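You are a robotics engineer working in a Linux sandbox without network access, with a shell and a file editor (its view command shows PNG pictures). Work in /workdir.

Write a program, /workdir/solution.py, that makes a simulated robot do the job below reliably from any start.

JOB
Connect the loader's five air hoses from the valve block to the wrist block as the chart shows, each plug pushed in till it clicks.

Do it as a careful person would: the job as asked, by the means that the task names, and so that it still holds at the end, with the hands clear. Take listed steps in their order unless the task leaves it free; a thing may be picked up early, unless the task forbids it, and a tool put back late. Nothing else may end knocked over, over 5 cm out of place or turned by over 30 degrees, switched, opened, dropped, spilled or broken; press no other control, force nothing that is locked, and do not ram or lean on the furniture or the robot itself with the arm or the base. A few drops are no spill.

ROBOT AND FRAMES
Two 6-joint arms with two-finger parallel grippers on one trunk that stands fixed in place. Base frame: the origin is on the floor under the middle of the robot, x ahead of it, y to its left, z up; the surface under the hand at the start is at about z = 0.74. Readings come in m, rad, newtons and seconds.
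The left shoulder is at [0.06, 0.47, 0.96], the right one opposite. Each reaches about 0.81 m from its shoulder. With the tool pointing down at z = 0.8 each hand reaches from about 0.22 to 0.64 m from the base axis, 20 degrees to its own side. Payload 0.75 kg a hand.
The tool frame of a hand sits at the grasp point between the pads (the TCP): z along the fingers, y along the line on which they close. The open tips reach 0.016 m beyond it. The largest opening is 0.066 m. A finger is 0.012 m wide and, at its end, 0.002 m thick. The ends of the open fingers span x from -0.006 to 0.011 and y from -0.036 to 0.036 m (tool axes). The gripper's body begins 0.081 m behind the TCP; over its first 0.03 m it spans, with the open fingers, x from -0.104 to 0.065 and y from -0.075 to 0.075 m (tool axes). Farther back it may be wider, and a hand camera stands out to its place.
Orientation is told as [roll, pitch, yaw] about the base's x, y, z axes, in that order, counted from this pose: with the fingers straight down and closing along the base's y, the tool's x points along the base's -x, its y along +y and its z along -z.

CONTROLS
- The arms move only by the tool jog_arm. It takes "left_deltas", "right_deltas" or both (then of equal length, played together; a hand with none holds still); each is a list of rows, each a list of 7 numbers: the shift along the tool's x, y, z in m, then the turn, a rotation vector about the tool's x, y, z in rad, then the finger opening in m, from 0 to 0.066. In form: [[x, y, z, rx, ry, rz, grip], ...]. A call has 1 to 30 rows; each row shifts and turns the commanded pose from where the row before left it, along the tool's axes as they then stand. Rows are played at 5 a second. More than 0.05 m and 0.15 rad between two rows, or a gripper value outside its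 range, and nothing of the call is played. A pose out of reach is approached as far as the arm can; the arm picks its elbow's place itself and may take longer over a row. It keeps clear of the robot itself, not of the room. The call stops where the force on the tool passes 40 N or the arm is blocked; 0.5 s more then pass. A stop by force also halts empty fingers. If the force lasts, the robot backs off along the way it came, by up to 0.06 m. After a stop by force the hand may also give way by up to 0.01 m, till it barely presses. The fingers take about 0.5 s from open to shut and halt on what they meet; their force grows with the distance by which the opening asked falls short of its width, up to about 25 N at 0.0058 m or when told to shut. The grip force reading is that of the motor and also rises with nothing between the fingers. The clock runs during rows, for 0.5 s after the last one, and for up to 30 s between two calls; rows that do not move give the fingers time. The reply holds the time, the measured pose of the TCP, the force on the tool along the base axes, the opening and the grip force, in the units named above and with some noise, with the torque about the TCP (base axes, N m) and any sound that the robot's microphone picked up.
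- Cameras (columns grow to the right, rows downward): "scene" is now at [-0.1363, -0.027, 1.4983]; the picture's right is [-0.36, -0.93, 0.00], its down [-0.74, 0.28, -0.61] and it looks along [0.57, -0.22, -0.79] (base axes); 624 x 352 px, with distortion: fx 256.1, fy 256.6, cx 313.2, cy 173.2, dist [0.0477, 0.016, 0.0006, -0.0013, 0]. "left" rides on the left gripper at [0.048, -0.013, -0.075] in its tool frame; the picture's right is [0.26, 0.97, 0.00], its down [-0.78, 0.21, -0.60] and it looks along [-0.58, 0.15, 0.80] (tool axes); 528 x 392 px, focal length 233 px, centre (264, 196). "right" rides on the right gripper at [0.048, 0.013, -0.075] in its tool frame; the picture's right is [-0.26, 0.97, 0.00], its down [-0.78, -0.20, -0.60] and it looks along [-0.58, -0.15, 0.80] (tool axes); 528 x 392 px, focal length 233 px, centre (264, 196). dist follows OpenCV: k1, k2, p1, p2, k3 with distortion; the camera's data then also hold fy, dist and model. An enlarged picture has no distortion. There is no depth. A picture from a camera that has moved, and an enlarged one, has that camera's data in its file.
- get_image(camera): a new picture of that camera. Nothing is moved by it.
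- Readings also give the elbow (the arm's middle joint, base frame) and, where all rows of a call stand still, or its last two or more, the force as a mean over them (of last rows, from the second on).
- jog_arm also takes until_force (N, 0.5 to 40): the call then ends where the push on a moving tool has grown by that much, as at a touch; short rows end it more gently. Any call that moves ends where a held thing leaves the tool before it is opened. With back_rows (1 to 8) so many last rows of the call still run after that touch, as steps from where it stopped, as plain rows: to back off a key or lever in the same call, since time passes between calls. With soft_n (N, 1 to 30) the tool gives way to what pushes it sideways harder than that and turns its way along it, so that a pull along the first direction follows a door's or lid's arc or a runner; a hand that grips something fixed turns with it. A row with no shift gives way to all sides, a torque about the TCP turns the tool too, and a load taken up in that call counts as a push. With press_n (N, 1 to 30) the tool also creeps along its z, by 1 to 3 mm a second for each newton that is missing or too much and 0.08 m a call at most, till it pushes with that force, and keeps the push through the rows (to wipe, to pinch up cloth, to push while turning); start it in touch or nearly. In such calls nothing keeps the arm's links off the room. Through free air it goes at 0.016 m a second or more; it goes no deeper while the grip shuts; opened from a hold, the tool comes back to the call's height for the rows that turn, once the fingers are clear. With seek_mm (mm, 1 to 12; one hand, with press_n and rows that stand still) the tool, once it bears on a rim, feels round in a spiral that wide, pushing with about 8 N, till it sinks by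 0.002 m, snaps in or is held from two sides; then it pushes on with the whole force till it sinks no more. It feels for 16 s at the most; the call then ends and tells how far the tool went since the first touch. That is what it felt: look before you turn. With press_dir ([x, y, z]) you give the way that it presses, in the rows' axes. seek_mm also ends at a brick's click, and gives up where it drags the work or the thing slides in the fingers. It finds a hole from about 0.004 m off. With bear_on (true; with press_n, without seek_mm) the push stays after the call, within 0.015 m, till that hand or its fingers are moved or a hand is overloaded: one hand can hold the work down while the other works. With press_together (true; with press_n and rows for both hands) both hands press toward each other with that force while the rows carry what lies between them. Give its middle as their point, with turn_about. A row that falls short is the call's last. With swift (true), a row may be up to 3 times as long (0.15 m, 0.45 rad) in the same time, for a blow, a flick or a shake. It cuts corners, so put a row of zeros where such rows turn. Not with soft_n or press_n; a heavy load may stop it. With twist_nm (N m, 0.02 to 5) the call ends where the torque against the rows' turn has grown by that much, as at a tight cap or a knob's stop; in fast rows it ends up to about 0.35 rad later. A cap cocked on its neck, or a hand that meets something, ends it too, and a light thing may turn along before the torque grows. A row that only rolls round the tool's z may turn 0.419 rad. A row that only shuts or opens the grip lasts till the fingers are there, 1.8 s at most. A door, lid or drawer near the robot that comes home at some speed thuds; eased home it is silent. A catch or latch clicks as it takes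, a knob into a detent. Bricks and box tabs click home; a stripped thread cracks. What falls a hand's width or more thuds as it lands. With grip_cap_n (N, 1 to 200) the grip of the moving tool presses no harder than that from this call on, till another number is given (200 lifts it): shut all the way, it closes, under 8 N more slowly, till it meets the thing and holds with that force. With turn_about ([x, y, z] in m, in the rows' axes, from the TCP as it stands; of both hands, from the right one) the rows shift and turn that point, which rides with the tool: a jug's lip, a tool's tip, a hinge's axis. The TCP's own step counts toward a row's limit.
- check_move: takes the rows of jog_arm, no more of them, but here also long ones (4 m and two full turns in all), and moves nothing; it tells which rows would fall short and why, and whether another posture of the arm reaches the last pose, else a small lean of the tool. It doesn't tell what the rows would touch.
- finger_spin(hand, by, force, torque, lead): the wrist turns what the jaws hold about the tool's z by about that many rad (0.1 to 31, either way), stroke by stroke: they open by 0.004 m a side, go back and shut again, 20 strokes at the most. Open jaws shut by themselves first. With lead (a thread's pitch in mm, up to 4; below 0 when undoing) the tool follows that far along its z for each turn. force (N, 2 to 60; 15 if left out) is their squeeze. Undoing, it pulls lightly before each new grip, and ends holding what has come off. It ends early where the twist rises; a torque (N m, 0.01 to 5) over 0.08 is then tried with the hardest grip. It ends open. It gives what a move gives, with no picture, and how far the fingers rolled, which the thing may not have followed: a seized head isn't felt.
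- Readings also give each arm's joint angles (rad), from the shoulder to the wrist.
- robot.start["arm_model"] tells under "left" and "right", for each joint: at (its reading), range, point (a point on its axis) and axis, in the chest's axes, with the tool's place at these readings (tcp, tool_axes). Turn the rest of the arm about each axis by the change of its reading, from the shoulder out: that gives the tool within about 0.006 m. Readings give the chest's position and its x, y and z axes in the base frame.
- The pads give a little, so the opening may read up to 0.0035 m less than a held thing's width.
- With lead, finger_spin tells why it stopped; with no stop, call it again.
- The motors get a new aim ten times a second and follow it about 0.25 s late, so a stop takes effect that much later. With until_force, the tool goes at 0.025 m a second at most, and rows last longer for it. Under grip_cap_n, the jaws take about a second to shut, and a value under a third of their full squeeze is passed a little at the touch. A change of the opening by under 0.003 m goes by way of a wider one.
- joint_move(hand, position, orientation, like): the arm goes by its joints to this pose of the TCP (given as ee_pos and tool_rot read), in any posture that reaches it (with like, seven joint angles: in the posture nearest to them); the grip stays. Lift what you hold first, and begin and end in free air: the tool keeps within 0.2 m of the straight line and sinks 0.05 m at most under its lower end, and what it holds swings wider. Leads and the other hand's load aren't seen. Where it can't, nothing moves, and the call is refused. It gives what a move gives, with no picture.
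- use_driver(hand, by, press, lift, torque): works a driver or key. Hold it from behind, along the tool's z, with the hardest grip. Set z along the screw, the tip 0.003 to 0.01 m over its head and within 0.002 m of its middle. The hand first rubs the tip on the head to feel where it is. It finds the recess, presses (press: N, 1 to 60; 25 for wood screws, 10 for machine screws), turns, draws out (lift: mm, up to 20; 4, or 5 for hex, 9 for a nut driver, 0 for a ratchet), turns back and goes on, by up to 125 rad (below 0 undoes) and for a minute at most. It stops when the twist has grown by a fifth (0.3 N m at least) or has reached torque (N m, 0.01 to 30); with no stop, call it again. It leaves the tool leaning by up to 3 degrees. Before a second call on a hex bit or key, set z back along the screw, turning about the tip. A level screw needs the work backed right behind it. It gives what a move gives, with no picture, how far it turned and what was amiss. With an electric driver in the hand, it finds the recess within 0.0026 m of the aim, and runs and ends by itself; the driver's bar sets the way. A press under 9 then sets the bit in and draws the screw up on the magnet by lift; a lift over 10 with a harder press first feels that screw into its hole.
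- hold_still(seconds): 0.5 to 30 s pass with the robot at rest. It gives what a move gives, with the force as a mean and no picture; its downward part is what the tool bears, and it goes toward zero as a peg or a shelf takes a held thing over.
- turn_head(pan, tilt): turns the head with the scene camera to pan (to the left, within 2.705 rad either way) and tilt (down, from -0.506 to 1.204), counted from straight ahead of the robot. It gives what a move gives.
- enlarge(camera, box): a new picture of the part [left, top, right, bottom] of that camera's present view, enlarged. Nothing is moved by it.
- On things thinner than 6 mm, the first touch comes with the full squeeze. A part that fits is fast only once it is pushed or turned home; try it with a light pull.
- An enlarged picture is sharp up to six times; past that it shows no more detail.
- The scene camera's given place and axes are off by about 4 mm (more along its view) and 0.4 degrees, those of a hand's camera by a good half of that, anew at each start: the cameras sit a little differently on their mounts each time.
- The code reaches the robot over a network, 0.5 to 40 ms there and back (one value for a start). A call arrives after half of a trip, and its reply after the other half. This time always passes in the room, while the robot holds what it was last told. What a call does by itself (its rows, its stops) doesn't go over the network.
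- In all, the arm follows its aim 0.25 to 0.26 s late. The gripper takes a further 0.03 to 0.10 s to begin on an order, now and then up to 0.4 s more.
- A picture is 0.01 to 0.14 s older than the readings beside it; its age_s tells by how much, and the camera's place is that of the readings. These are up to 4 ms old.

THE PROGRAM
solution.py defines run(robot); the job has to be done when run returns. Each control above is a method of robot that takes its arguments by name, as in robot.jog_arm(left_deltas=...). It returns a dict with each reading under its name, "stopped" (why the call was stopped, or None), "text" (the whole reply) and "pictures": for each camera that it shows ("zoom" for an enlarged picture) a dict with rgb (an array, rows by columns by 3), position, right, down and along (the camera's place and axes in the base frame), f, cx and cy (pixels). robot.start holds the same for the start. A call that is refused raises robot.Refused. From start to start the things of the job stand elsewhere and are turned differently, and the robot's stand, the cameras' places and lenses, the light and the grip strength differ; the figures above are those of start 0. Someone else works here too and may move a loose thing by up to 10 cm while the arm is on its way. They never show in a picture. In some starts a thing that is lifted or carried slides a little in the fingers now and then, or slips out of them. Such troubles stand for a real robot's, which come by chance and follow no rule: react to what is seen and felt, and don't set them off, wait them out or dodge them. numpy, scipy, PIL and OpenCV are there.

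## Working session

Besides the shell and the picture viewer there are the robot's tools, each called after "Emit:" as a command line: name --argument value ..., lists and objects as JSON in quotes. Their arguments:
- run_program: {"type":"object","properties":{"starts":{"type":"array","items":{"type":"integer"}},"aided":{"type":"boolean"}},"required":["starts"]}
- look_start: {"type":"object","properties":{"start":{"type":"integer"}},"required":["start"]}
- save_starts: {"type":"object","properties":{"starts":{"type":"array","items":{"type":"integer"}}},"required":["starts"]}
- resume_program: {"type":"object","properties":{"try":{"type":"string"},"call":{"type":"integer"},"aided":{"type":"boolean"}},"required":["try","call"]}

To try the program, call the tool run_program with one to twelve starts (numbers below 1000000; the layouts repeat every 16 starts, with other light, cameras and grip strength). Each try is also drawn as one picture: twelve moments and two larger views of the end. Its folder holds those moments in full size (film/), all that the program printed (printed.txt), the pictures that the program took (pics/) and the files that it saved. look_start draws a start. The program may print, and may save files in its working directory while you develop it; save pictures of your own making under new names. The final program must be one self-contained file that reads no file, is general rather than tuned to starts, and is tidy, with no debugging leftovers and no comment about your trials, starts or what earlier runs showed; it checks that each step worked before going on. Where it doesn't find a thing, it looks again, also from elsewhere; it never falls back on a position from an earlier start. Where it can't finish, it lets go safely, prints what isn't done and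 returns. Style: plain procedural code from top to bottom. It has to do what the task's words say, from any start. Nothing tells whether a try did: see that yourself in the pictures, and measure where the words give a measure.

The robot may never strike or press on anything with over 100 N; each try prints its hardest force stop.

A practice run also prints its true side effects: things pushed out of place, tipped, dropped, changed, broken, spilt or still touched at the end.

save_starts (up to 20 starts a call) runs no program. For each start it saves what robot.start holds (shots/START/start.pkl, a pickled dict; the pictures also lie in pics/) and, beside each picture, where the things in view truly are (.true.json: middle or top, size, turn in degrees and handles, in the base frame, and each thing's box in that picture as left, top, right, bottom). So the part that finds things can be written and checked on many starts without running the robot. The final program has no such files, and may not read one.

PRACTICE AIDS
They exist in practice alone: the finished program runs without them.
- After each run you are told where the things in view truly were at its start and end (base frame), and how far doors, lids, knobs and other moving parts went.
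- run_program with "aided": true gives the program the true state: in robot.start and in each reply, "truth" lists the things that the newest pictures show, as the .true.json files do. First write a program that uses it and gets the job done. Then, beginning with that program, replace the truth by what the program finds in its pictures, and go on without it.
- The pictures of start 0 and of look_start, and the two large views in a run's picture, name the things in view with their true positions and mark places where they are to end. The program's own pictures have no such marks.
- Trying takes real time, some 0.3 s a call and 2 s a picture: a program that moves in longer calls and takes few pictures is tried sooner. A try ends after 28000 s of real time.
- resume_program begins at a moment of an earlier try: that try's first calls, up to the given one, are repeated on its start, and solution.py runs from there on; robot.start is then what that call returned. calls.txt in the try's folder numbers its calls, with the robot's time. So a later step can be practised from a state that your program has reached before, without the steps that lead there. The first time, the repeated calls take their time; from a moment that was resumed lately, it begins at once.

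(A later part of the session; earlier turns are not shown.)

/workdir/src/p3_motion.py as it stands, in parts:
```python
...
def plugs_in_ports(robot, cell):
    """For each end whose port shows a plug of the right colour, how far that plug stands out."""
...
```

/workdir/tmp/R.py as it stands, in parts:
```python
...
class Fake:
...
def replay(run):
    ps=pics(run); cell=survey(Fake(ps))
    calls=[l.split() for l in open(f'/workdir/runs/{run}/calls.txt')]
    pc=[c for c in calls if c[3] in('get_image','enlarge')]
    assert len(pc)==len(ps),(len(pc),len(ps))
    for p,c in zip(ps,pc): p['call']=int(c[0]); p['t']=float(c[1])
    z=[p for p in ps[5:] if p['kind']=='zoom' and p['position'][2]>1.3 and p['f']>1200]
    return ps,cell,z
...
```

```bash
cd /workdir/tmp; for s in 4013 4001 4006 4003; do echo == $s; python3 R.py 042_start$s 2>&1 | cut -c1-200; done
```

```text
== 4013
17 21 27.4 
64 76 74.7 r0 -0.7
110 130 121.4 r0 -0.7 y0 0.1
164 190 178.4 r0 -0.8 y0 -0.0 r1 0.4
211 241 225.5 r0 -0.7 y0 -0.1 r1 0.3 y1 1.1
257 291 271.2 r0 -0.7 y0 -0.1 r1 0.3 y1 1.0 w1 0.1
306 343 322.2 r0 -0.7 y0 -0.1 w0 0.5 r1 0.4 y1 1.0 w1 0.1
352 392 369.4 r0 -0.8 y0 -0.2 w0 0.4 b1 -0.3 r1 0.3 y1 1.0 w1 0.1
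407 449 426.1 b0 0.6 r0 -0.7 y0 -0.2 w0 0.4 b1 -0.3 r1 0.3 y1 1.0 w1 0.1
446 489 445.2 b0 0.6 r0 -0.7 y0 -0.1 w0 0.4 b1 -0.3 r1 0.3 y1 1.0 w1 0.0
522 568 506.4 b0 0.6 r0 -0.7 y0 -0.2 w0 0.4 b1 -0.3 r1 0.3 y1 1.0 w1 0.1
587 635 564.7 b0 0.6 r0 -0.7 y0 -0.1 w0 0.4 b1 -0.3 r1 0.3 y1 1.0 w1 0.0
659 709 641.1 b0 0.3 r0 -0.7 y0 -0.2 g0 1.4 w0 0.4 b1 -0.3 r1 0.3 y1 0.9 w1 0.1
709 760 690.9 b0 0.3 r0 -0.7 y0 -0.2 g0 1.1 w0 0.4 b1 -0.3 r1 0.3 y1 0.9 g1 0.1 w1 0.1
711 762 692.5 b0 0.4 r0 -0.7 y0 -0.2 g0 1.1 w0 0.4 b1 -0.3 r1 0.3 y1 0.9 g1 0.1 w1 0.1
== 4001
16 19 27.3 
79 93 91.1 r0 0.6
126 147 139.7 r0 0.5 r1 0.0
172 199 188.5 r0 -1.1 y0 -0.7 r1 0.0
217 247 233.2 r0 -0.4 y0 -0.8 r1 -0.2 y1 -0.0
264 298 280.8 r0 -0.5 y0 -0.9 r1 -0.1 y1 -0.0 w1 -0.1
310 347 329.5 r0 -0.5 y0 -0.9 w0 0.2 r1 -0.0 y1 0.1 w1 -0.1
355 394 375.0 b0 -0.1 r0 -0.4 y0 -0.8 w0 0.3 r1 -0.0 y1 0.1 w1 -0.1
402 444 423.5 b0 -0.3 r0 -0.4 y0 -0.9 w0 0.2 b1 -0.0 r1 -0.0 y1 0.1 w1 -0.1
470 514 477.8 b0 -0.3 r0 -0.5 y0 -0.9 w0 0.2 b1 -0.0 r1 -0.0 y1 0.1 w1 -0.1
526 572 522.9 b0 -0.2 r0 -0.4 y0 -0.8 w0 0.3 b1 -0.0 r1 -0.0 y1 0.1 w1 -0.1
573 620 574.9 b0 -0.3 r0 -0.5 y0 -0.9 g0 -0.2 w0 0.2 b1 -0.1 r1 0.0 y1 0.1 w1 -0.1
618 667 620.6 b0 -0.3 r0 -0.4 y0 -0.9 g0 -0.3 w0 0.2 b1 -0.1 r1 -0.0 y1 0.1 g1 0.4 w1 -0.0
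620 669 622.1 b0 -0.2 r0 -0.4 y0 -0.8 g0 -0.3 w0 0.3 b1 -0.1 r1 0.0 y1 0.1 g1 0.4 w1 -0.0
== 4006
16 20 26.9 
62 74 75.5 r1 -0.3
109 128 121.8 r0 -0.8 r1 -0.3
155 180 169.7 r0 -0.8 y0 -0.5 r1 -0.3
202 232 216.0 r0 -0.8 y0 -0.6 r1 -0.2 y1 -0.5
248 282 266.3 r0 -0.8 y0 -0.6 w0 -0.2 r1 -0.3 y1 -0.5
294 331 313.4 r0 -0.8 y0 -0.5 w0 -0.0 r1 -0.2 y1 -0.5 w1 -0.0
357 397 377.7 r0 -0.8 y0 -0.6 w0 -0.0 b1 -0.0 r1 -0.3 y1 -0.5 w1 -0.0
402 444 423.3 b0 -0.4 r0 -0.8 y0 -0.6 w0 0.0 b1 0.2 r1 -0.3 y1 -0.4 w1 -0.0
472 516 462.9 b0 -0.4 r0 -0.8 y0 -0.6 w0 0.0 b1 0.3 r1 -0.3 y1 -0.4 w1 -0.0
535 581 516.3 b0 -0.4 r0 -0.8 y0 -0.5 g0 -0.3 w0 -0.0 b1 0.3 r1 -0.3 y1 -0.4 w1 -0.0
586 634 568.1 b0 -0.5 r0 -0.8 y0 -0.6 g0 -0.4 w0 -0.0 b1 0.3 r1 -0.3 y1 -0.4 g1 -0.0 w1 -0.0
588 636 569.8 b0 -0.5 r0 -0.8 y0 -0.6 g0 -0.3 w0 -0.0 b1 0.3 r1 -0.3 y1 -0.4 g1 -0.0 w1 -0.0
== 4003
16 20 28.2 
52 62 64.1 
100 119 117.8 w0 0.2
144 168 164.6 w0 0.1 r1 -0.1
178 206 200.6 w0 0.1 r1 -0.1
204 234 225.9 w0 0.0 r1 -0.1
248 282 272.2 w0 0.1 r1 -0.1 w1 -0.3
294 331 318.6 y0 -0.9 w0 0.1 r1 -0.1 w1 -0.2
338 377 363.0 y0 -0.8 w0 0.1 r1 -0.2 y1 -0.3 w1 -0.3
385 427 410.5 r0 0.4 y0 -0.8 w0 0.1 r1 -0.2 y1 -0.2 w1 -0.3
427 470 452.6 r0 0.4 y0 -0.8 w0 0.1 r1 -0.2 y1 -0.3 g1 0.0 w1 -0.3
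476 521 502.9 r0 0.4 y0 -0.8 g0 -0.9 w0 0.1 r1 -0.2 y1 -0.3 g1 -0.1 w1 -0.3
532 579 549.6 b0 0.5 r0 0.5 y0 -0.8 g0 -0.9 w0 0.1 r1 -0.1 y1 -0.2 g1 -0.1 w1 -0.3
577 626 597.6 b0 0.2 r0 0.5 y0 -0.8 g0 -0.8 w0 0.0 b1 0.3 r1 -0.2 y1 -0.3 g1 -0.2 w1 -0.2
579 628 599.2 b0 0.2 r0 0.5 y0 -0.8 g0 -0.8 w0 0.1 b1 0.3 r1 -0.2 y1 -0.3 g1 -0.2 w1 -0.2
```

Emit:
run_program --starts '[4011,4012,4014,4015,5008,5009,5010,5011,5012,5013,5014,5021]'

```text
start 4011: the program ran to its end; ended at 559 s after 548 calls; force stops 0; side effects: none; picture: runs/043_start4011/film.png
truly, at the start (base frame, m): green air hose middle [0.243, -0.035, 0.744]; green hose plug middle [0.24, 0.196, 0.748], turned 69.0 degrees; green hose plug middle [0.245, -0.266, 0.748], turned 107.0 degrees; blue air hose middle [0.281, -0.125, 0.744]; blue hose plug middle [0.273, 0.106, 0.748], turned 94.0 degrees; blue hose plug middle [0.288, -0.356, 0.748], turned 97.0 degrees; white air hose middle [0.327, -0.043, 0.744]; white hose plug middle [0.331, 0.188, 0.748], turned 68.0 degrees; white hose plug middle [0.324, -0.274, 0.748], turned 105.0 degrees; red air hose middle [0.368, -0.067, 0.743]; red hose plug middle [0.37, 0.164, 0.748], turned 34.0 degrees; red hose plug middle [0.367, -0.298, 0.748], turned 126.0 degrees; yellow air hose middle [0.432, -0.123, 0.743]; yellow hose plug middle [0.453, 0.107, 0.748], turned 50.0 degrees; yellow hose plug middle [0.41, -0.353, 0.748], turned 135.0 degrees; hose chart middle [0.701, -0.104, 0.873], turned -88.0 degrees
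truly, at the end (base frame, m): green air hose middle [0.415, -0.126, 0.774]; green hose plug middle [0.504, 0.036, 0.785], turned -90.0 degrees; green hose plug middle [0.504, -0.288, 0.784], turned -95.0 degrees; blue air hose middle [0.416, 0.007, 0.772]; blue hose plug middle [0.504, 0.168, 0.785], turned -89.0 degrees; blue hose plug middle [0.504, -0.156, 0.785], turned 141.0 degrees; white air hose middle [0.391, -0.103, 0.761]; white hose plug middle [0.504, -0.008, 0.785], turned -86.0 degrees; white hose plug middle [0.504, -0.2, 0.784], turned 106.0 degrees; red air hose middle [0.397, 0.008, 0.761]; red hose plug middle [0.504, 0.124, 0.785], turned 90.0 degrees; red hose plug middle [0.504, -0.112, 0.785], turned 114.0 degrees; yellow air hose middle [0.419, -0.081, 0.765]; yellow hose plug middle [0.504, 0.08, 0.785], turned 90.0 degrees; yellow hose plug middle [0.504, -0.244, 0.785], turned 96.0 degrees; clamp nut middle [0.415, -0.64, 0.87], turned -90.0 degrees

start 4012: the program ran to its end; ended at 612 s after 582 calls; force stops 0; side effects: none; picture: runs/043_start4012/film.png
truly, at the start (base frame, m): green air hose middle [0.387, -0.136, 0.746]; green hose plug middle [0.459, 0.082, 0.748], turned -114.0 degrees; green hose plug middle [0.333, -0.36, 0.748], turned 151.0 degrees; blue air hose middle [0.244, -0.013, 0.744]; blue hose plug middle [0.221, 0.217, 0.748], turned 98.0 degrees; blue hose plug middle [0.266, -0.243, 0.748], turned 100.0 degrees; white air hose middle [0.321, -0.01, 0.744]; white hose plug middle [0.318, 0.221, 0.748], turned 88.0 degrees; white hose plug middle [0.323, -0.241, 0.748], turned 99.0 degrees; red air hose middle [0.352, 0.052, 0.744]; red hose plug middle [0.36, 0.283, 0.748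], turned 63.0 degrees; red hose plug middle [0.309, -0.173, 0.748], turned -106.0 degrees; yellow air hose middle [0.423, -0.055, 0.744]; yellow hose plug middle [0.448, 0.173, 0.748], turned 167.0 degrees; yellow hose plug middle [0.396, -0.283, 0.748], turned 147.0 degrees; new cartridge middle [0.385, -0.45, 0.77], turned 90.0 degrees
truly, at the end (base frame, m): green air hose middle [0.419, -0.082, 0.767]; green hose plug middle [0.504, 0.086, 0.785], turned -88.0 degrees; green hose plug middle [0.504, -0.238, 0.785], turned 91.0 degrees; blue air hose middle [0.416, 0.056, 0.773]; blue hose plug middle [0.504, 0.218, 0.784], turned 81.0 degrees; blue hose plug middle [0.504, -0.106, 0.785], turned 126.0 degrees; white air hose middle [0.391, -0.055, 0.763]; white hose plug middle [0.504, 0.042, 0.785], turned -75.0 degrees; white hose plug middle [0.504, -0.15, 0.785], turned 99.0 degrees; red air hose middle [0.396, 0.056, 0.762]; red hose plug middle [0.504, 0.174, 0.785], turned 95.0 degrees; red hose plug middle [0.504, -0.062, 0.785], turned 94.0 degrees; yellow air hose middle [0.429, -0.03, 0.765]; yellow hose plug middle [0.504, 0.13, 0.784], turned 87.0 degrees; yellow hose plug middle [0.504, -0.194, 0.785], turned 93.0 degrees; clamp nut middle [0.415, -0.59, 0.87], turned -90.0 degrees

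start 4014: the program ran to its end; ended at 569 s after 547 calls; force stops 0; side effects: none; picture: runs/043_start4014/film.png
truly, at the start (base frame, m): green air hose middle [0.244, -0.059, 0.744]; green hose plug middle [0.252, 0.172, 0.748], turned 67.0 degrees; green hose plug middle [0.237, -0.29, 0.748], turned 104.0 degrees; blue air hose middle [0.286, -0.084, 0.744]; blue hose plug middle [0.288, 0.147, 0.748], turned 92.0 degrees; blue hose plug middle [0.285, -0.315, 0.748], turned 94.0 degrees; white air hose middle [0.33, -0.06, 0.744]; white hose plug middle [0.33, 0.171, 0.748], turned 62.0 degrees; white hose plug middle [0.33, -0.291, 0.748], turned 110.0 degrees; red air hose middle [0.445, -0.16, 0.743]; red hose plug middle [0.458, 0.071, 0.748], turned 39.0 degrees; red hose plug middle [0.437, -0.391, 0.748], turned 94.0 degrees; yellow air hose middle [0.471, -0.057, 0.744]; yellow hose plug middle [0.469, 0.174, 0.748], turned 99.0 degrees; yellow hose plug middle [0.467, -0.288, 0.748], turned 100.0 degrees; new cartridge middle [0.385, -0.5, 0.77], turned 90.0 degrees
truly, at the end (base frame, m): green air hose middle [0.416, -0.126, 0.774]; green hose plug middle [0.504, 0.036, 0.785], turned -93.0 degrees; green hose plug middle [0.504, -0.288, 0.785], turned -93.0 degrees; blue air hose middle [0.416, 0.006, 0.768]; blue hose plug middle [0.504, 0.168, 0.785], turned -77.0 degrees; blue hose plug middle [0.504, -0.156, 0.785], turned -92.0 degrees; white air hose middle [0.391, -0.105, 0.763]; white hose plug middle [0.504, -0.008, 0.785], turned -90.0 degrees; white hose plug middle [0.504, -0.2, 0.785], turned 91.0 degrees; red air hose middle [0.405, -0.014, 0.763]; red hose plug middle [0.504, 0.124, 0.785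], turned -81.0 degrees; red hose plug middle [0.504, -0.112, 0.785], turned 90.0 degrees; yellow air hose middle [0.418, -0.082, 0.765]; yellow hose plug middle [0.504, 0.08, 0.785], turned 86.0 degrees; yellow hose plug middle [0.504, -0.244, 0.785], turned 92.0 degrees; clamp nut middle [0.415, -0.64, 0.87], turned -90.0 degrees

start 4015: the program ran to its end; ended at 528 s after 516 calls; force stops 0; side effects: none; picture: runs/043_start4015/film.png
truly, at the start (base frame, m): green air hose middle [0.223, -0.065, 0.744]; green hose plug middle [0.231, 0.166, 0.748], turned 67.0 degrees; green hose plug middle [0.215, -0.296, 0.748], turned 104.0 degrees; blue air hose middle [0.275, -0.092, 0.744]; blue hose plug middle [0.275, 0.139, 0.748], turned 92.0 degrees; blue hose plug middle [0.274, -0.323, 0.748], turned 95.0 degrees; white air hose middle [0.323, -0.048, 0.744]; white hose plug middle [0.313, 0.182, 0.748], turned 71.0 degrees; white hose plug middle [0.333, -0.279, 0.748], turned 109.0 degrees; red air hose middle [0.462, -0.121, 0.743]; red hose plug middle [0.469, 0.11, 0.748], turned 33.0 degrees; red hose plug middle [0.455, -0.351, 0.748], turned 125.0 degrees; yellow air hose middle [0.415, -0.097, 0.743]; yellow hose plug middle [0.411, 0.134, 0.748], turned 56.0 degrees; yellow hose plug middle [0.419, -0.328, 0.748], turned 141.0 degrees
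truly, at the end (base frame, m): green air hose middle [0.416, -0.126, 0.775]; green hose plug middle [0.504, 0.036, 0.785], turned -91.0 degrees; green hose plug middle [0.504, -0.288, 0.785], turned -91.0 degrees; blue air hose middle [0.416, 0.006, 0.772]; blue hose plug middle [0.504, 0.168, 0.785], turned -52.0 degrees; blue hose plug middle [0.504, -0.156, 0.785], turned 95.0 degrees; white air hose middle [0.391, -0.106, 0.762]; white hose plug middle [0.504, -0.008, 0.785], turned -89.0 degrees; white hose plug middle [0.504, -0.2, 0.785], turned 100.0 degrees; red air hose middle [0.398, 0.006, 0.761]; red hose plug middle [0.504, 0.125, 0.785], turned 88.0 degrees; red hose plug middle [0.504, -0.112, 0.785], turned 90.0 degrees; yellow air hose middle [0.417, -0.083, 0.767]; yellow hose plug middle [0.504, 0.08, 0.785], turned 85.0 degrees; yellow hose plug middle [0.504, -0.244, 0.785], turned 91.0 degrees; clamp nut middle [0.415, -0.64, 0.87], turned -90.0 degrees

start 5008: the program ran to its end; ended at 575 s after 574 calls; force stops 0; side effects: none; picture: runs/043_start5008/film.png
truly, at the start (base frame, m): green air hose middle [0.325, -0.167, 0.744]; green hose plug middle [0.371, 0.058, 0.748], turned 50.0 degrees; green hose plug middle [0.315, -0.397, 0.748], turned 116.0 degrees; blue air hose middle [0.239, -0.004, 0.744]; blue hose plug middle [0.282, -0.231, 0.748], turned 21.0 degrees; white air hose middle [0.28, -0.101, 0.75]; white hose plug middle [0.307, 0.124, 0.748], turned 165.0 degrees; white hose plug middle [0.323, -0.323, 0.748], turned 21.0 degrees; red air hose middle [0.421, -0.021, 0.745]; red hose plug middle [0.478, 0.203, 0.748], turned 27.0 degrees; red hose plug middle [0.361, -0.243, 0.748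], turned 106.0 degrees; yellow air hose middle [0.435, -0.074, 0.743]; yellow hose plug middle [0.403, 0.154, 0.748], turned 53.0 degrees; yellow hose plug middle [0.443, -0.3, 0.748], turned 36.0 degrees; new cartridge middle [0.385, -0.5, 0.77], turned 90.0 degrees
truly, at the end (base frame, m): green air hose middle [0.417, -0.126, 0.769]; green hose plug middle [0.504, 0.036, 0.785], turned 89.0 degrees; green hose plug middle [0.504, -0.288, 0.785], turned 96.0 degrees; blue air hose middle [0.416, 0.005, 0.774]; blue hose plug middle [0.504, 0.168, 0.785], turned -90.0 degrees; blue hose plug middle [0.504, -0.156, 0.785], turned -101.0 degrees; white air hose middle [0.392, -0.103, 0.764]; white hose plug middle [0.504, -0.008, 0.785], turned 89.0 degrees; white hose plug middle [0.504, -0.2, 0.784], turned 90.0 degrees; red air hose middle [0.399, 0.005, 0.761]; red hose plug middle [0.504, 0.124, 0.785], turned 89.0 degrees; red hose plug middle [0.504, -0.112, 0.784], turned 94.0 degrees; yellow air hose middle [0.418, -0.083, 0.766]; yellow hose plug middle [0.504, 0.08, 0.784], turned -40.0 degrees; yellow hose plug middle [0.504, -0.244, 0.785], turned 90.0 degrees; clamp nut middle [0.415, -0.64, 0.87], turned -90.0 degrees

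start 5009: the program ran to its end; ended at 549 s after 550 calls; force stops 0; side effects: none; picture: runs/043_start5009/film.png
truly, at the start (base frame, m): green air hose middle [0.219, -0.062, 0.744]; green hose plug middle [0.21, 0.168, 0.748], turned 71.0 degrees; green hose plug middle [0.228, -0.293, 0.748], turned 109.0 degrees; blue air hose middle [0.293, -0.007, 0.744]; blue hose plug middle [0.292, 0.224, 0.748], turned 92.0 degrees; blue hose plug middle [0.294, -0.238, 0.748], turned 95.0 degrees; white air hose middle [0.334, -0.042, 0.744]; white hose plug middle [0.331, 0.189, 0.748], turned 69.0 degrees; white hose plug middle [0.337, -0.273, 0.748], turned 107.0 degrees; red air hose middle [0.428, -0.172, 0.743]; red hose plug middle [0.431, 0.058, 0.748], turned 73.0 degrees; red hose plug middle [0.403, -0.402, 0.748], turned 99.0 degrees; yellow air hose middle [0.467, -0.035, 0.743]; yellow hose plug middle [0.456, 0.196, 0.748], turned 81.0 degrees; yellow hose plug middle [0.477, -0.266, 0.748], turned 163.0 degrees; hose chart middle [0.711, -0.098, 0.873], turned -94.0 degrees
truly, at the end (base frame, m): green air hose middle [0.415, -0.126, 0.774]; green hose plug middle [0.504, 0.036, 0.785], turned -90.0 degrees; green hose plug middle [0.504, -0.288, 0.785], turned -91.0 degrees; blue air hose middle [0.416, 0.005, 0.771]; blue hose plug middle [0.504, 0.168, 0.785], turned -79.0 degrees; blue hose plug middle [0.504, -0.156, 0.784], turned 92.0 degrees; white air hose middle [0.391, -0.104, 0.762]; white hose plug middle [0.504, -0.008, 0.785], turned 88.0 degrees; white hose plug middle [0.504, -0.2, 0.785], turned 92.0 degrees; red air hose middle [0.402, -0.014, 0.761]; red hose plug middle [0.504, 0.124,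 0.785], turned 90.0 degrees; red hose plug middle [0.504, -0.112, 0.785], turned 92.0 degrees; yellow air hose middle [0.435, -0.065, 0.762]; yellow hose plug middle [0.504, 0.08, 0.785], turned 90.0 degrees; yellow hose plug middle [0.504, -0.244, 0.785], turned -93.0 degrees; clamp nut middle [0.415, -0.64, 0.87], turned -90.0 degrees

start 5010: the program ran to its end; ended at 606 s after 608 calls; force stops 0; side effects: none; picture: runs/043_start5010/film.png
truly, at the start (base frame, m): green air hose middle [0.225, -0.178, 0.744]; green hose plug middle [0.241, 0.052, 0.748], turned 65.0 degrees; green hose plug middle [0.209, -0.409, 0.748], turned 102.0 degrees; blue air hose middle [0.285, -0.165, 0.744]; blue hose plug middle [0.284, 0.067, 0.748], turned 93.0 degrees; blue hose plug middle [0.286, -0.395, 0.748], turned 95.0 degrees; white air hose middle [0.33, -0.16, 0.744]; white hose plug middle [0.33, 0.071, 0.748], turned 62.0 degrees; white hose plug middle [0.33, -0.391, 0.748], turned 110.0 degrees; red air hose middle [0.368, -0.181, 0.743]; red hose plug middle [0.363, 0.05, 0.748], turned 35.0 degrees; red hose plug middle [0.372, -0.412, 0.748], turned 128.0 degrees; yellow air hose middle [0.454, -0.246, 0.743]; yellow hose plug middle [0.448, -0.015, 0.748], turned 56.0 degrees; yellow hose plug middle [0.459, -0.476, 0.748], turned 141.0 degrees; hose chart middle [0.769, -0.073, 0.873], turned -91.0 degrees
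truly, at the end (base frame, m): green air hose middle [0.416, -0.227, 0.775]; green hose plug middle [0.504, -0.064, 0.785], turned -90.0 degrees; green hose plug middle [0.504, -0.388, 0.785], turned 93.0 degrees; blue air hose middle [0.416, -0.094, 0.773]; blue hose plug middle [0.504, 0.068, 0.785], turned -61.0 degrees; blue hose plug middle [0.504, -0.256, 0.785], turned 90.0 degrees; white air hose middle [0.391, -0.204, 0.762]; white hose plug middle [0.504, -0.108, 0.785], turned -69.0 degrees; white hose plug middle [0.504, -0.3, 0.785], turned 91.0 degrees; red air hose middle [0.397, -0.094, 0.761]; red hose plug middle [0.504, 0.025, 0.785], turned -93.0 degrees; red hose plug middle [0.504, -0.212, 0.785], turned 92.0 degrees; yellow air hose middle [0.418, -0.182, 0.767]; yellow hose plug middle [0.504, -0.02, 0.785], turned 85.0 degrees; yellow hose plug middle [0.504, -0.344, 0.785], turned 91.0 degrees; new cartridge middle [0.385, -0.6, 0.77], turned 90.0 degrees

start 5011: the program ran to its end; ended at 512 s after 489 calls; force stops 0; side effects: none; picture: runs/043_start5011/film.png
truly, at the start (base frame, m): green air hose middle [0.316, -0.146, 0.744]; green hose plug middle [0.297, 0.083, 0.748], turned 62.0 degrees; green hose plug middle [0.352, -0.374, 0.748], turned 100.0 degrees; blue air hose middle [0.251, -0.014, 0.744]; blue hose plug middle [0.235, 0.216, 0.748], turned 88.0 degrees; blue hose plug middle [0.271, -0.244, 0.748], turned 103.0 degrees; white air hose middle [0.32, -0.056, 0.745]; white hose plug middle [0.304, 0.173, 0.748], turned 121.0 degrees; white hose plug middle [0.303, -0.286, 0.748], turned -99.0 degrees; red air hose middle [0.407, -0.013, 0.743]; red hose plug middle [0.355, 0.212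, 0.748], turned 65.0 degrees; red hose plug middle [0.436, -0.241, 0.748], turned 88.0 degrees; yellow air hose middle [0.459, -0.127, 0.743]; yellow hose plug middle [0.421, 0.101, 0.748], turned 31.0 degrees; yellow hose plug middle [0.49, -0.355, 0.748], turned 159.0 degrees
truly, at the end (base frame, m): green air hose middle [0.417, -0.126, 0.772]; green hose plug middle [0.504, 0.036, 0.785], turned -90.0 degrees; green hose plug middle [0.504, -0.288, 0.785], turned 92.0 degrees; blue air hose middle [0.415, 0.005, 0.773]; blue hose plug middle [0.504, 0.168, 0.785], turned -89.0 degrees; blue hose plug middle [0.504, -0.156, 0.785], turned 156.0 degrees; white air hose middle [0.391, -0.105, 0.761]; white hose plug middle [0.504, -0.008, 0.784], turned -84.0 degrees; white hose plug middle [0.504, -0.2, 0.784], turned 109.0 degrees; red air hose middle [0.397, 0.005, 0.761]; red hose plug middle [0.504, 0.124, 0.785], turned -82.0 degrees; red hose plug middle [0.504, -0.112, 0.785], turned 91.0 degrees; yellow air hose middle [0.419, -0.083, 0.765]; yellow hose plug middle [0.504, 0.08, 0.785], turned 39.0 degrees; yellow hose plug middle [0.504, -0.244, 0.785], turned 90.0 degrees; clamp nut middle [0.415, -0.64, 0.87], turned -90.0 degrees

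start 5012: the program ran to its end; ended at 543 s after 517 calls; force stops 0; side effects: none; picture: runs/043_start5012/film.png
truly, at the start (base frame, m): green air hose middle [0.331, -0.178, 0.743]; green hose plug middle [0.265, 0.043, 0.748], turned 52.0 degrees; green hose plug middle [0.394, -0.399, 0.748], turned 29.0 degrees; blue air hose middle [0.247, -0.016, 0.744]; blue hose plug middle [0.224, 0.214, 0.748], turned 94.0 degrees; blue hose plug middle [0.271, -0.246, 0.748], turned 102.0 degrees; white air hose middle [0.31, -0.014, 0.744]; white hose plug middle [0.284, 0.215, 0.748], turned 59.0 degrees; white hose plug middle [0.31, -0.243, 0.748], turned -100.0 degrees; red air hose middle [0.358, -0.09, 0.744]; red hose plug middle [0.359, 0.141, 0.748], turned 68.0 degrees; red hose plug middle [0.344, -0.32, 0.748], turned -98.0 degrees; yellow air hose middle [0.453, -0.098, 0.743]; yellow hose plug middle [0.47, 0.132, 0.748], turned 51.0 degrees; yellow hose plug middle [0.436, -0.329, 0.748], turned 136.0 degrees; new cartridge middle [0.385, -0.5, 0.77], turned 90.0 degrees
truly, at the end (base frame, m): green air hose middle [0.416, -0.128, 0.771]; green hose plug middle [0.504, 0.036, 0.785], turned -89.0 degrees; green hose plug middle [0.504, -0.288, 0.785], turned 90.0 degrees; blue air hose middle [0.415, 0.006, 0.778]; blue hose plug middle [0.504, 0.168, 0.785], turned -90.0 degrees; blue hose plug middle [0.504, -0.156, 0.785], turned -90.0 degrees; white air hose middle [0.391, -0.104, 0.763]; white hose plug middle [0.504, -0.008, 0.785], turned -88.0 degrees; white hose plug middle [0.504, -0.2, 0.785], turned 94.0 degrees; red air hose middle [0.407, -0.013, 0.764]; red hose plug middle [0.504, 0.124, 0.784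], turned -90.0 degrees; red hose plug middle [0.504, -0.112, 0.785], turned 90.0 degrees; yellow air hose middle [0.419, -0.082, 0.767]; yellow hose plug middle [0.504, 0.08, 0.785], turned 90.0 degrees; yellow hose plug middle [0.504, -0.244, 0.785], turned 91.0 degrees; clamp nut middle [0.415, -0.64, 0.87], turned -90.0 degrees

start 5013: the program ran to its end; ended at 577 s after 539 calls; force stops 0; side effects: none; picture: runs/043_start5013/film.png
truly, at the start (base frame, m): green air hose middle [0.263, -0.087, 0.744]; green hose plug middle [0.226, 0.141, 0.748], turned 96.0 degrees; green hose plug middle [0.301, -0.315, 0.748], turned 98.0 degrees; blue air hose middle [0.278, 0.031, 0.744]; blue hose plug middle [0.282, 0.262, 0.748], turned 73.0 degrees; blue hose plug middle [0.27, -0.2, 0.748], turned -94.0 degrees; white air hose middle [0.394, -0.088, 0.746]; white hose plug middle [0.333, 0.135, 0.748], turned 15.0 degrees; white hose plug middle [0.431, -0.315, 0.748], turned -175.0 degrees; red air hose middle [0.367, -0.086, 0.743]; red hose plug middle [0.39, 0.143, 0.748], turned 28.0 degrees; red hose plug middle [0.369, -0.314, 0.748], turned -178.0 degrees; yellow air hose middle [0.451, 0.034, 0.743]; yellow hose plug middle [0.453, 0.265, 0.748], turned 51.0 degrees; yellow hose plug middle [0.448, -0.197, 0.748], turned 141.0 degrees; new cartridge middle [0.385, -0.45, 0.77], turned 90.0 degrees
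truly, at the end (base frame, m): green air hose middle [0.415, -0.076, 0.775]; green hose plug middle [0.504, 0.086, 0.784], turned -87.0 degrees; green hose plug middle [0.504, -0.238, 0.785], turned -94.0 degrees; blue air hose middle [0.416, 0.057, 0.773]; blue hose plug middle [0.504, 0.218, 0.785], turned 87.0 degrees; blue hose plug middle [0.504, -0.106, 0.785], turned -91.0 degrees; white air hose middle [0.39, -0.054, 0.764]; white hose plug middle [0.504, 0.042, 0.785], turned -89.0 degrees; white hose plug middle [0.504, -0.15, 0.785], turned -93.0 degrees; red air hose middle [0.396, 0.055, 0.764]; red hose plug middle [0.504, 0.174, 0.785], turned 84.0 degrees; red hose plug middle [0.504, -0.062, 0.785], turned 92.0 degrees; yellow air hose middle [0.419, -0.032, 0.767]; yellow hose plug middle [0.504, 0.13, 0.785], turned 89.0 degrees; yellow hose plug middle [0.504, -0.194, 0.785], turned 91.0 degrees; clamp nut middle [0.415, -0.59, 0.87], turned -90.0 degrees

start 5014: the program ran to its end; ended at 531 s after 532 calls; force stops 0; side effects: none; picture: runs/043_start5014/film.png
truly, at the start (base frame, m): green air hose middle [0.222, -0.058, 0.744]; green hose plug middle [0.231, 0.173, 0.748], turned 84.0 degrees; green hose plug middle [0.214, -0.288, 0.748], turned 118.0 degrees; blue air hose middle [0.273, -0.01, 0.744]; blue hose plug middle [0.274, 0.22, 0.748], turned 95.0 degrees; blue hose plug middle [0.228, -0.234, 0.748], turned 0.0 degrees; white air hose middle [0.302, -0.1, 0.744]; white hose plug middle [0.309, 0.131, 0.748], turned 72.0 degrees; white hose plug middle [0.293, -0.331, 0.748], turned 126.0 degrees; red air hose middle [0.482, -0.182, 0.743]; red hose plug middle [0.478, 0.05, 0.748], turned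 35.0 degrees; red hose plug middle [0.486, -0.412, 0.748], turned 128.0 degrees; yellow air hose middle [0.404, -0.002, 0.743]; yellow hose plug middle [0.406, 0.229, 0.748], turned 54.0 degrees; yellow hose plug middle [0.402, -0.233, 0.748], turned 140.0 degrees; hose chart middle [0.72, -0.001, 0.873], turned -85.0 degrees
truly, at the end (base frame, m): green air hose middle [0.415, -0.127, 0.774]; green hose plug middle [0.504, 0.036, 0.785], turned -87.0 degrees; green hose plug middle [0.504, -0.288, 0.785], turned -94.0 degrees; blue air hose middle [0.416, 0.007, 0.773]; blue hose plug middle [0.504, 0.168, 0.785], turned 90.0 degrees; blue hose plug middle [0.504, -0.156, 0.785], turned 85.0 degrees; white air hose middle [0.391, -0.104, 0.763]; white hose plug middle [0.504, -0.008, 0.785], turned -89.0 degrees; white hose plug middle [0.504, -0.2, 0.785], turned 92.0 degrees; red air hose middle [0.397, 0.004, 0.76]; red hose plug middle [0.504, 0.124, 0.785], turned 24.0 degrees; red hose plug middle [0.504, -0.112, 0.785], turned 92.0 degrees; yellow air hose middle [0.417, -0.082, 0.768]; yellow hose plug middle [0.504, 0.08, 0.785], turned 79.0 degrees; yellow hose plug middle [0.504, -0.244, 0.785], turned 100.0 degrees; clamp nut middle [0.415, -0.64, 0.87], turned -90.0 degrees

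start 5021: the program ran to its end; ended at 662 s after 657 calls; force stops 0; side effects: none; picture: runs/043_start5021/film.png
truly, at the start (base frame, m): green air hose middle [0.202, -0.03, 0.744]; green hose plug middle [0.196, 0.201, 0.748], turned 70.0 degrees; green hose plug middle [0.208, -0.261, 0.748], turned 108.0 degrees; blue air hose middle [0.261, -0.047, 0.744]; blue hose plug middle [0.252, 0.184, 0.748], turned 94.0 degrees; blue hose plug middle [0.269, -0.278, 0.748], turned 97.0 degrees; white air hose middle [0.317, -0.103, 0.744]; white hose plug middle [0.305, 0.128, 0.748], turned 72.0 degrees; white hose plug middle [0.329, -0.334, 0.748], turned 109.0 degrees; red air hose middle [0.436, -0.156, 0.743]; red hose plug middle [0.451, 0.075, 0.748], turned 30.0 degrees; red hose plug middle [0.42, -0.386, 0.748], turned 123.0 degrees; yellow air hose middle [0.349, -0.036, 0.743]; yellow hose plug middle [0.309, 0.192, 0.748], turned 65.0 degrees; yellow hose plug middle [0.389, -0.263, 0.748], turned 150.0 degrees
truly, at the end (base frame, m): green air hose middle [0.416, -0.128, 0.776]; green hose plug middle [0.504, 0.036, 0.785], turned -90.0 degrees; green hose plug middle [0.504, -0.288, 0.785], turned 92.0 degrees; blue air hose middle [0.414, 0.005, 0.774]; blue hose plug middle [0.504, 0.168, 0.784], turned -89.0 degrees; blue hose plug middle [0.504, -0.156, 0.785], turned -94.0 degrees; white air hose middle [0.391, -0.105, 0.763]; white hose plug middle [0.504, -0.008, 0.785], turned -91.0 degrees; white hose plug middle [0.504, -0.2, 0.785], turned 102.0 degrees; red air hose middle [0.397, 0.006, 0.76]; red hose plug middle [0.504, 0.124, 0.785], turned 88.0 degrees; red hose plug middle [0.504, -0.112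, 0.785], turned 92.0 degrees; yellow air hose middle [0.417, -0.082, 0.767]; yellow hose plug middle [0.504, 0.08, 0.785], turned -67.0 degrees; yellow hose plug middle [0.504, -0.244, 0.785], turned 99.0 degrees; clamp nut middle [0.415, -0.64, 0.87], turned -90.0 degrees
```

```bash
cd /workdir; for d in runs/043_*; do echo "$d: $(wc -c < $d/printed.txt) $(wc -l < $d/calls.txt)"; cat $d/printed.txt; done; cd tmp; cat > R4.py <<'E'
from R import *
for run in sys.argv[1:]:
    ps,cell,z=replay(run); prev=None; out=[]
    for a,b in zip(z[::2],z[1::2]):
        o=plugs_in_ports(Fake([a,b]),cell); s=set(o)
        if prev is not None:
            if len(s)<=len(prev[1]) and len(s)<10: out.append(f"{prev[0]}-{a['call']}"+('(lost %s)'%(prev[1]-s) if prev[1]-s else ''))
            elif len(s)==10 and len(prev[1])==10 and a['call']-prev[0]>3: out.append(f"repress {prev[0]}-{a['call']}")
            elif a['call']-prev[0]>62: out.append(f"long {prev[0]}-{a['call']}")
        prev=(a['call'],s)
    print(run,len(prev[1]),out)
E
python3 R4.py $(cd ../runs; ls -d 042_* 043_*)
```

```text
runs/043_start4011: 0 548
runs/043_start4012: 0 582
runs/043_start4014: 0 547
runs/043_start4015: 0 516
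runs/043_start5008: 0 574
runs/043_start5009: 0 550
runs/043_start5010: 0 608
runs/043_start5011: 0 489
runs/043_start5012: 0 517
runs/043_start5013: 0 539
runs/043_start5014: 0 532
runs/043_start5021: 0 657
042_start4000 10 ['long 404-470']
042_start4001 10 ['long 16-79', '402-470', '470-526']
042_start4002 10 ['389-463']
042_start4003 10 ['16-52', '144-178', '178-204']
042_start4004 10 []
042_start4005 10 []
042_start4006 10 ['long 294-357', '402-472', 'long 472-535']
042_start4007 10 ['16-51', 'long 432-498']
042_start4008 10 ['long 360-432', 'long 432-522']
042_start4009 10 ['long 450-524']
042_start4010 10 ['118-143']
042_start4013 10 ['407-446', '446-522', '522-587', 'long 587-659']
043_start4011 10 ['256-280', 'long 422-486']
043_start4012 10 ['long 158-221', '221-246', '435-487']
043_start4014 10 ['158-183', '275-299']
043_start4015 10 ['long 389-465']
043_start5008 10 ['408-451', 'long 451-516']
043_start5009 10 ['long 414-495']
043_start5010 10 ['388-452', '452-511']
043_start5011 10 []
043_start5012 10 ['long 404-468']
043_start5013 10 ['long 404-488']
043_start5014 10 ['long 401-477']
043_start5021 10 ['long 16-82', '411-485', '485-559']
```

View /workdir/runs/043_start5021/film.png

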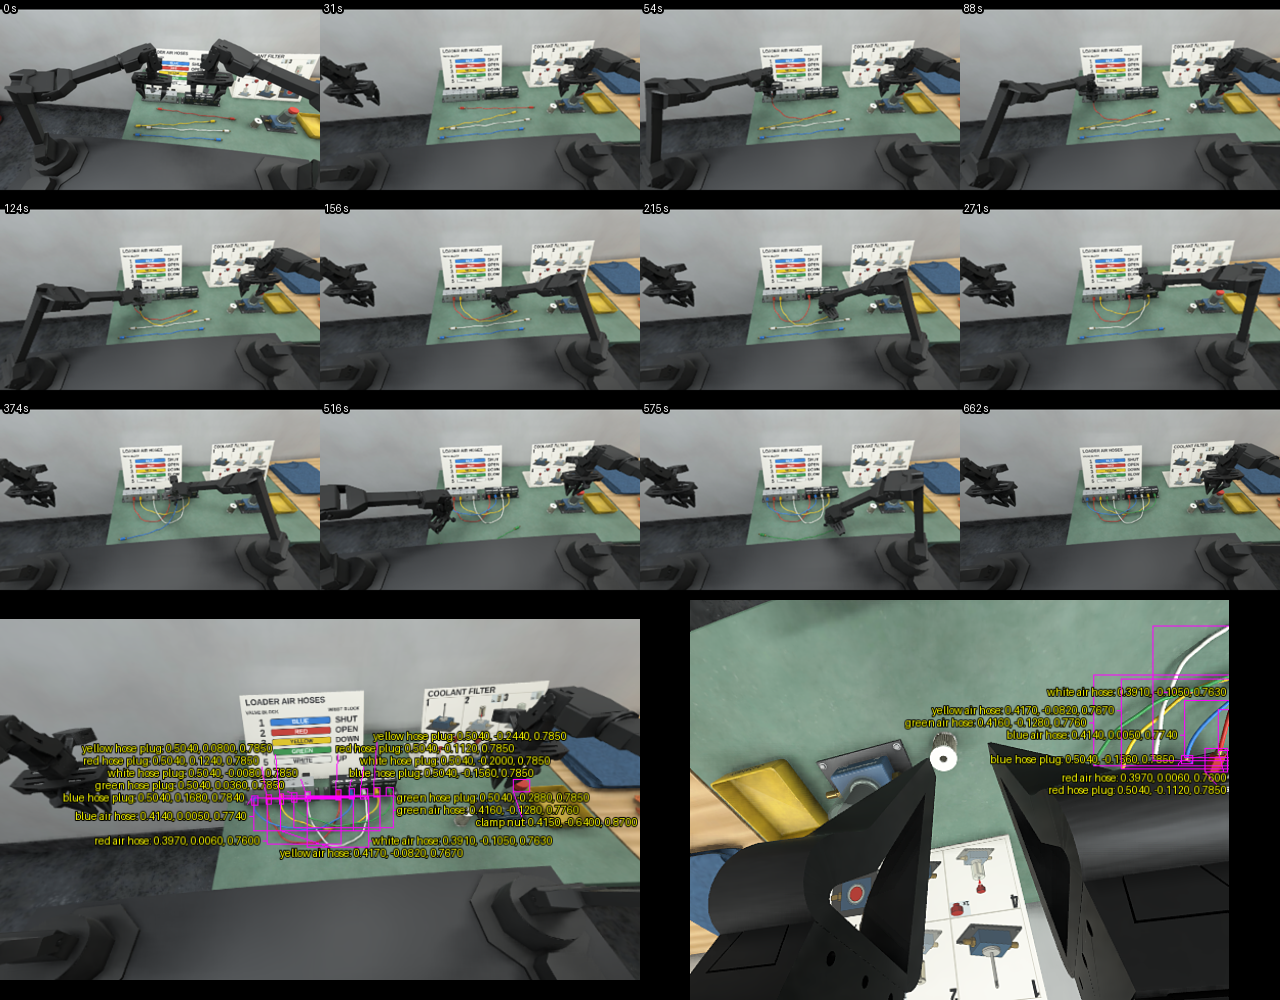

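```bash
cd /workdir/tmp; cat > R5.py <<'E'
# hand pictures of rounds: python3 R5.py OUT RUN:A-B ...
from R import *
rows=[]
for arg in sys.argv[2:]:
    run,ab=arg.split(':'); a,b=map(int,ab.split('-'))
    ps,cell,z=replay(run)
    hs=[p for p in ps if a<=p['call']<=b and p['position'][2]<1.3]
    print(arg,[(p['call'],int(p['f']),round(float(p['position'][2]),2)) for p in hs])
    hs=[p for p in hs if p['kind']=='zoom'][-5:]
    ims=[]
    for p in hs:
        im=cv2.resize(cv2.imread(p['file']),(320,238),interpolation=cv2.INTER_AREA); cv2.putText(im,run[-4:]+' '+str(p['call']),(3,14),0,0.5,(255,0,255),1); ims.append(im)
    while len(ims)<5: ims.append(np.zeros((238,320,3),np.uint8))
    rows.append(np.hstack(ims))
cv2.imwrite(sys.argv[1],np.vstack(rows))
E
python3 R5.py a.png 043_start4011:256-280 043_start4012:221-246 043_start4012:435-487 043_start4014:158-183 043_start4014:275-299
python3 R5.py b.png 043_start5008:408-451 043_start5010:388-452 043_start5010:452-511 043_start5021:411-485 043_start5021:485-559
```

```text
043_start4011:256-280 [(263, 480, 0.85), (266, 480, 0.82), (275, 694, 0.82)]
043_start4012:221-246 [(225, 232, 0.89), (227, 527, 0.86)]
043_start4012:435-487 [(449, 480, 0.86), (460, 480, 0.81), (467, 694, 0.81)]
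043_start4014:158-183 [(165, 480, 0.86), (168, 480, 0.83), (177, 694, 0.82)]
043_start4014:275-299 [(282, 480, 0.86), (285, 480, 0.83), (294, 691, 0.82)]
043_start5008:408-451 [(414, 232, 1.06), (433, 480, 0.86), (436, 480, 0.83), (446, 694, 0.82)]
043_start5010:388-452 [(397, 232, 1.06), (409, 480, 0.86), (425, 480, 0.82), (432, 694, 0.82)]
043_start5010:452-511 [(460, 480, 0.86), (470, 480, 0.82), (478, 691, 0.82), (481, 232, 0.93), (484, 696, 0.84), (488, 694, 0.84)]
043_start5021:411-485 [(416, 232, 1.06), (419, 232, 1.06), (432, 480, 0.87), (446, 480, 0.82), (453, 694, 0.83), (456, 232, 0.94), (458, 232, 0.94), (462, 696, 0.86), (466, 694, 0.86)]
043_start5021:485-559 [(491, 232, 1.05), (507, 480, 0.87), (527, 480, 0.82), (534, 696, 0.82), (537, 232, 0.95), (540, 694, 0.87)]
```

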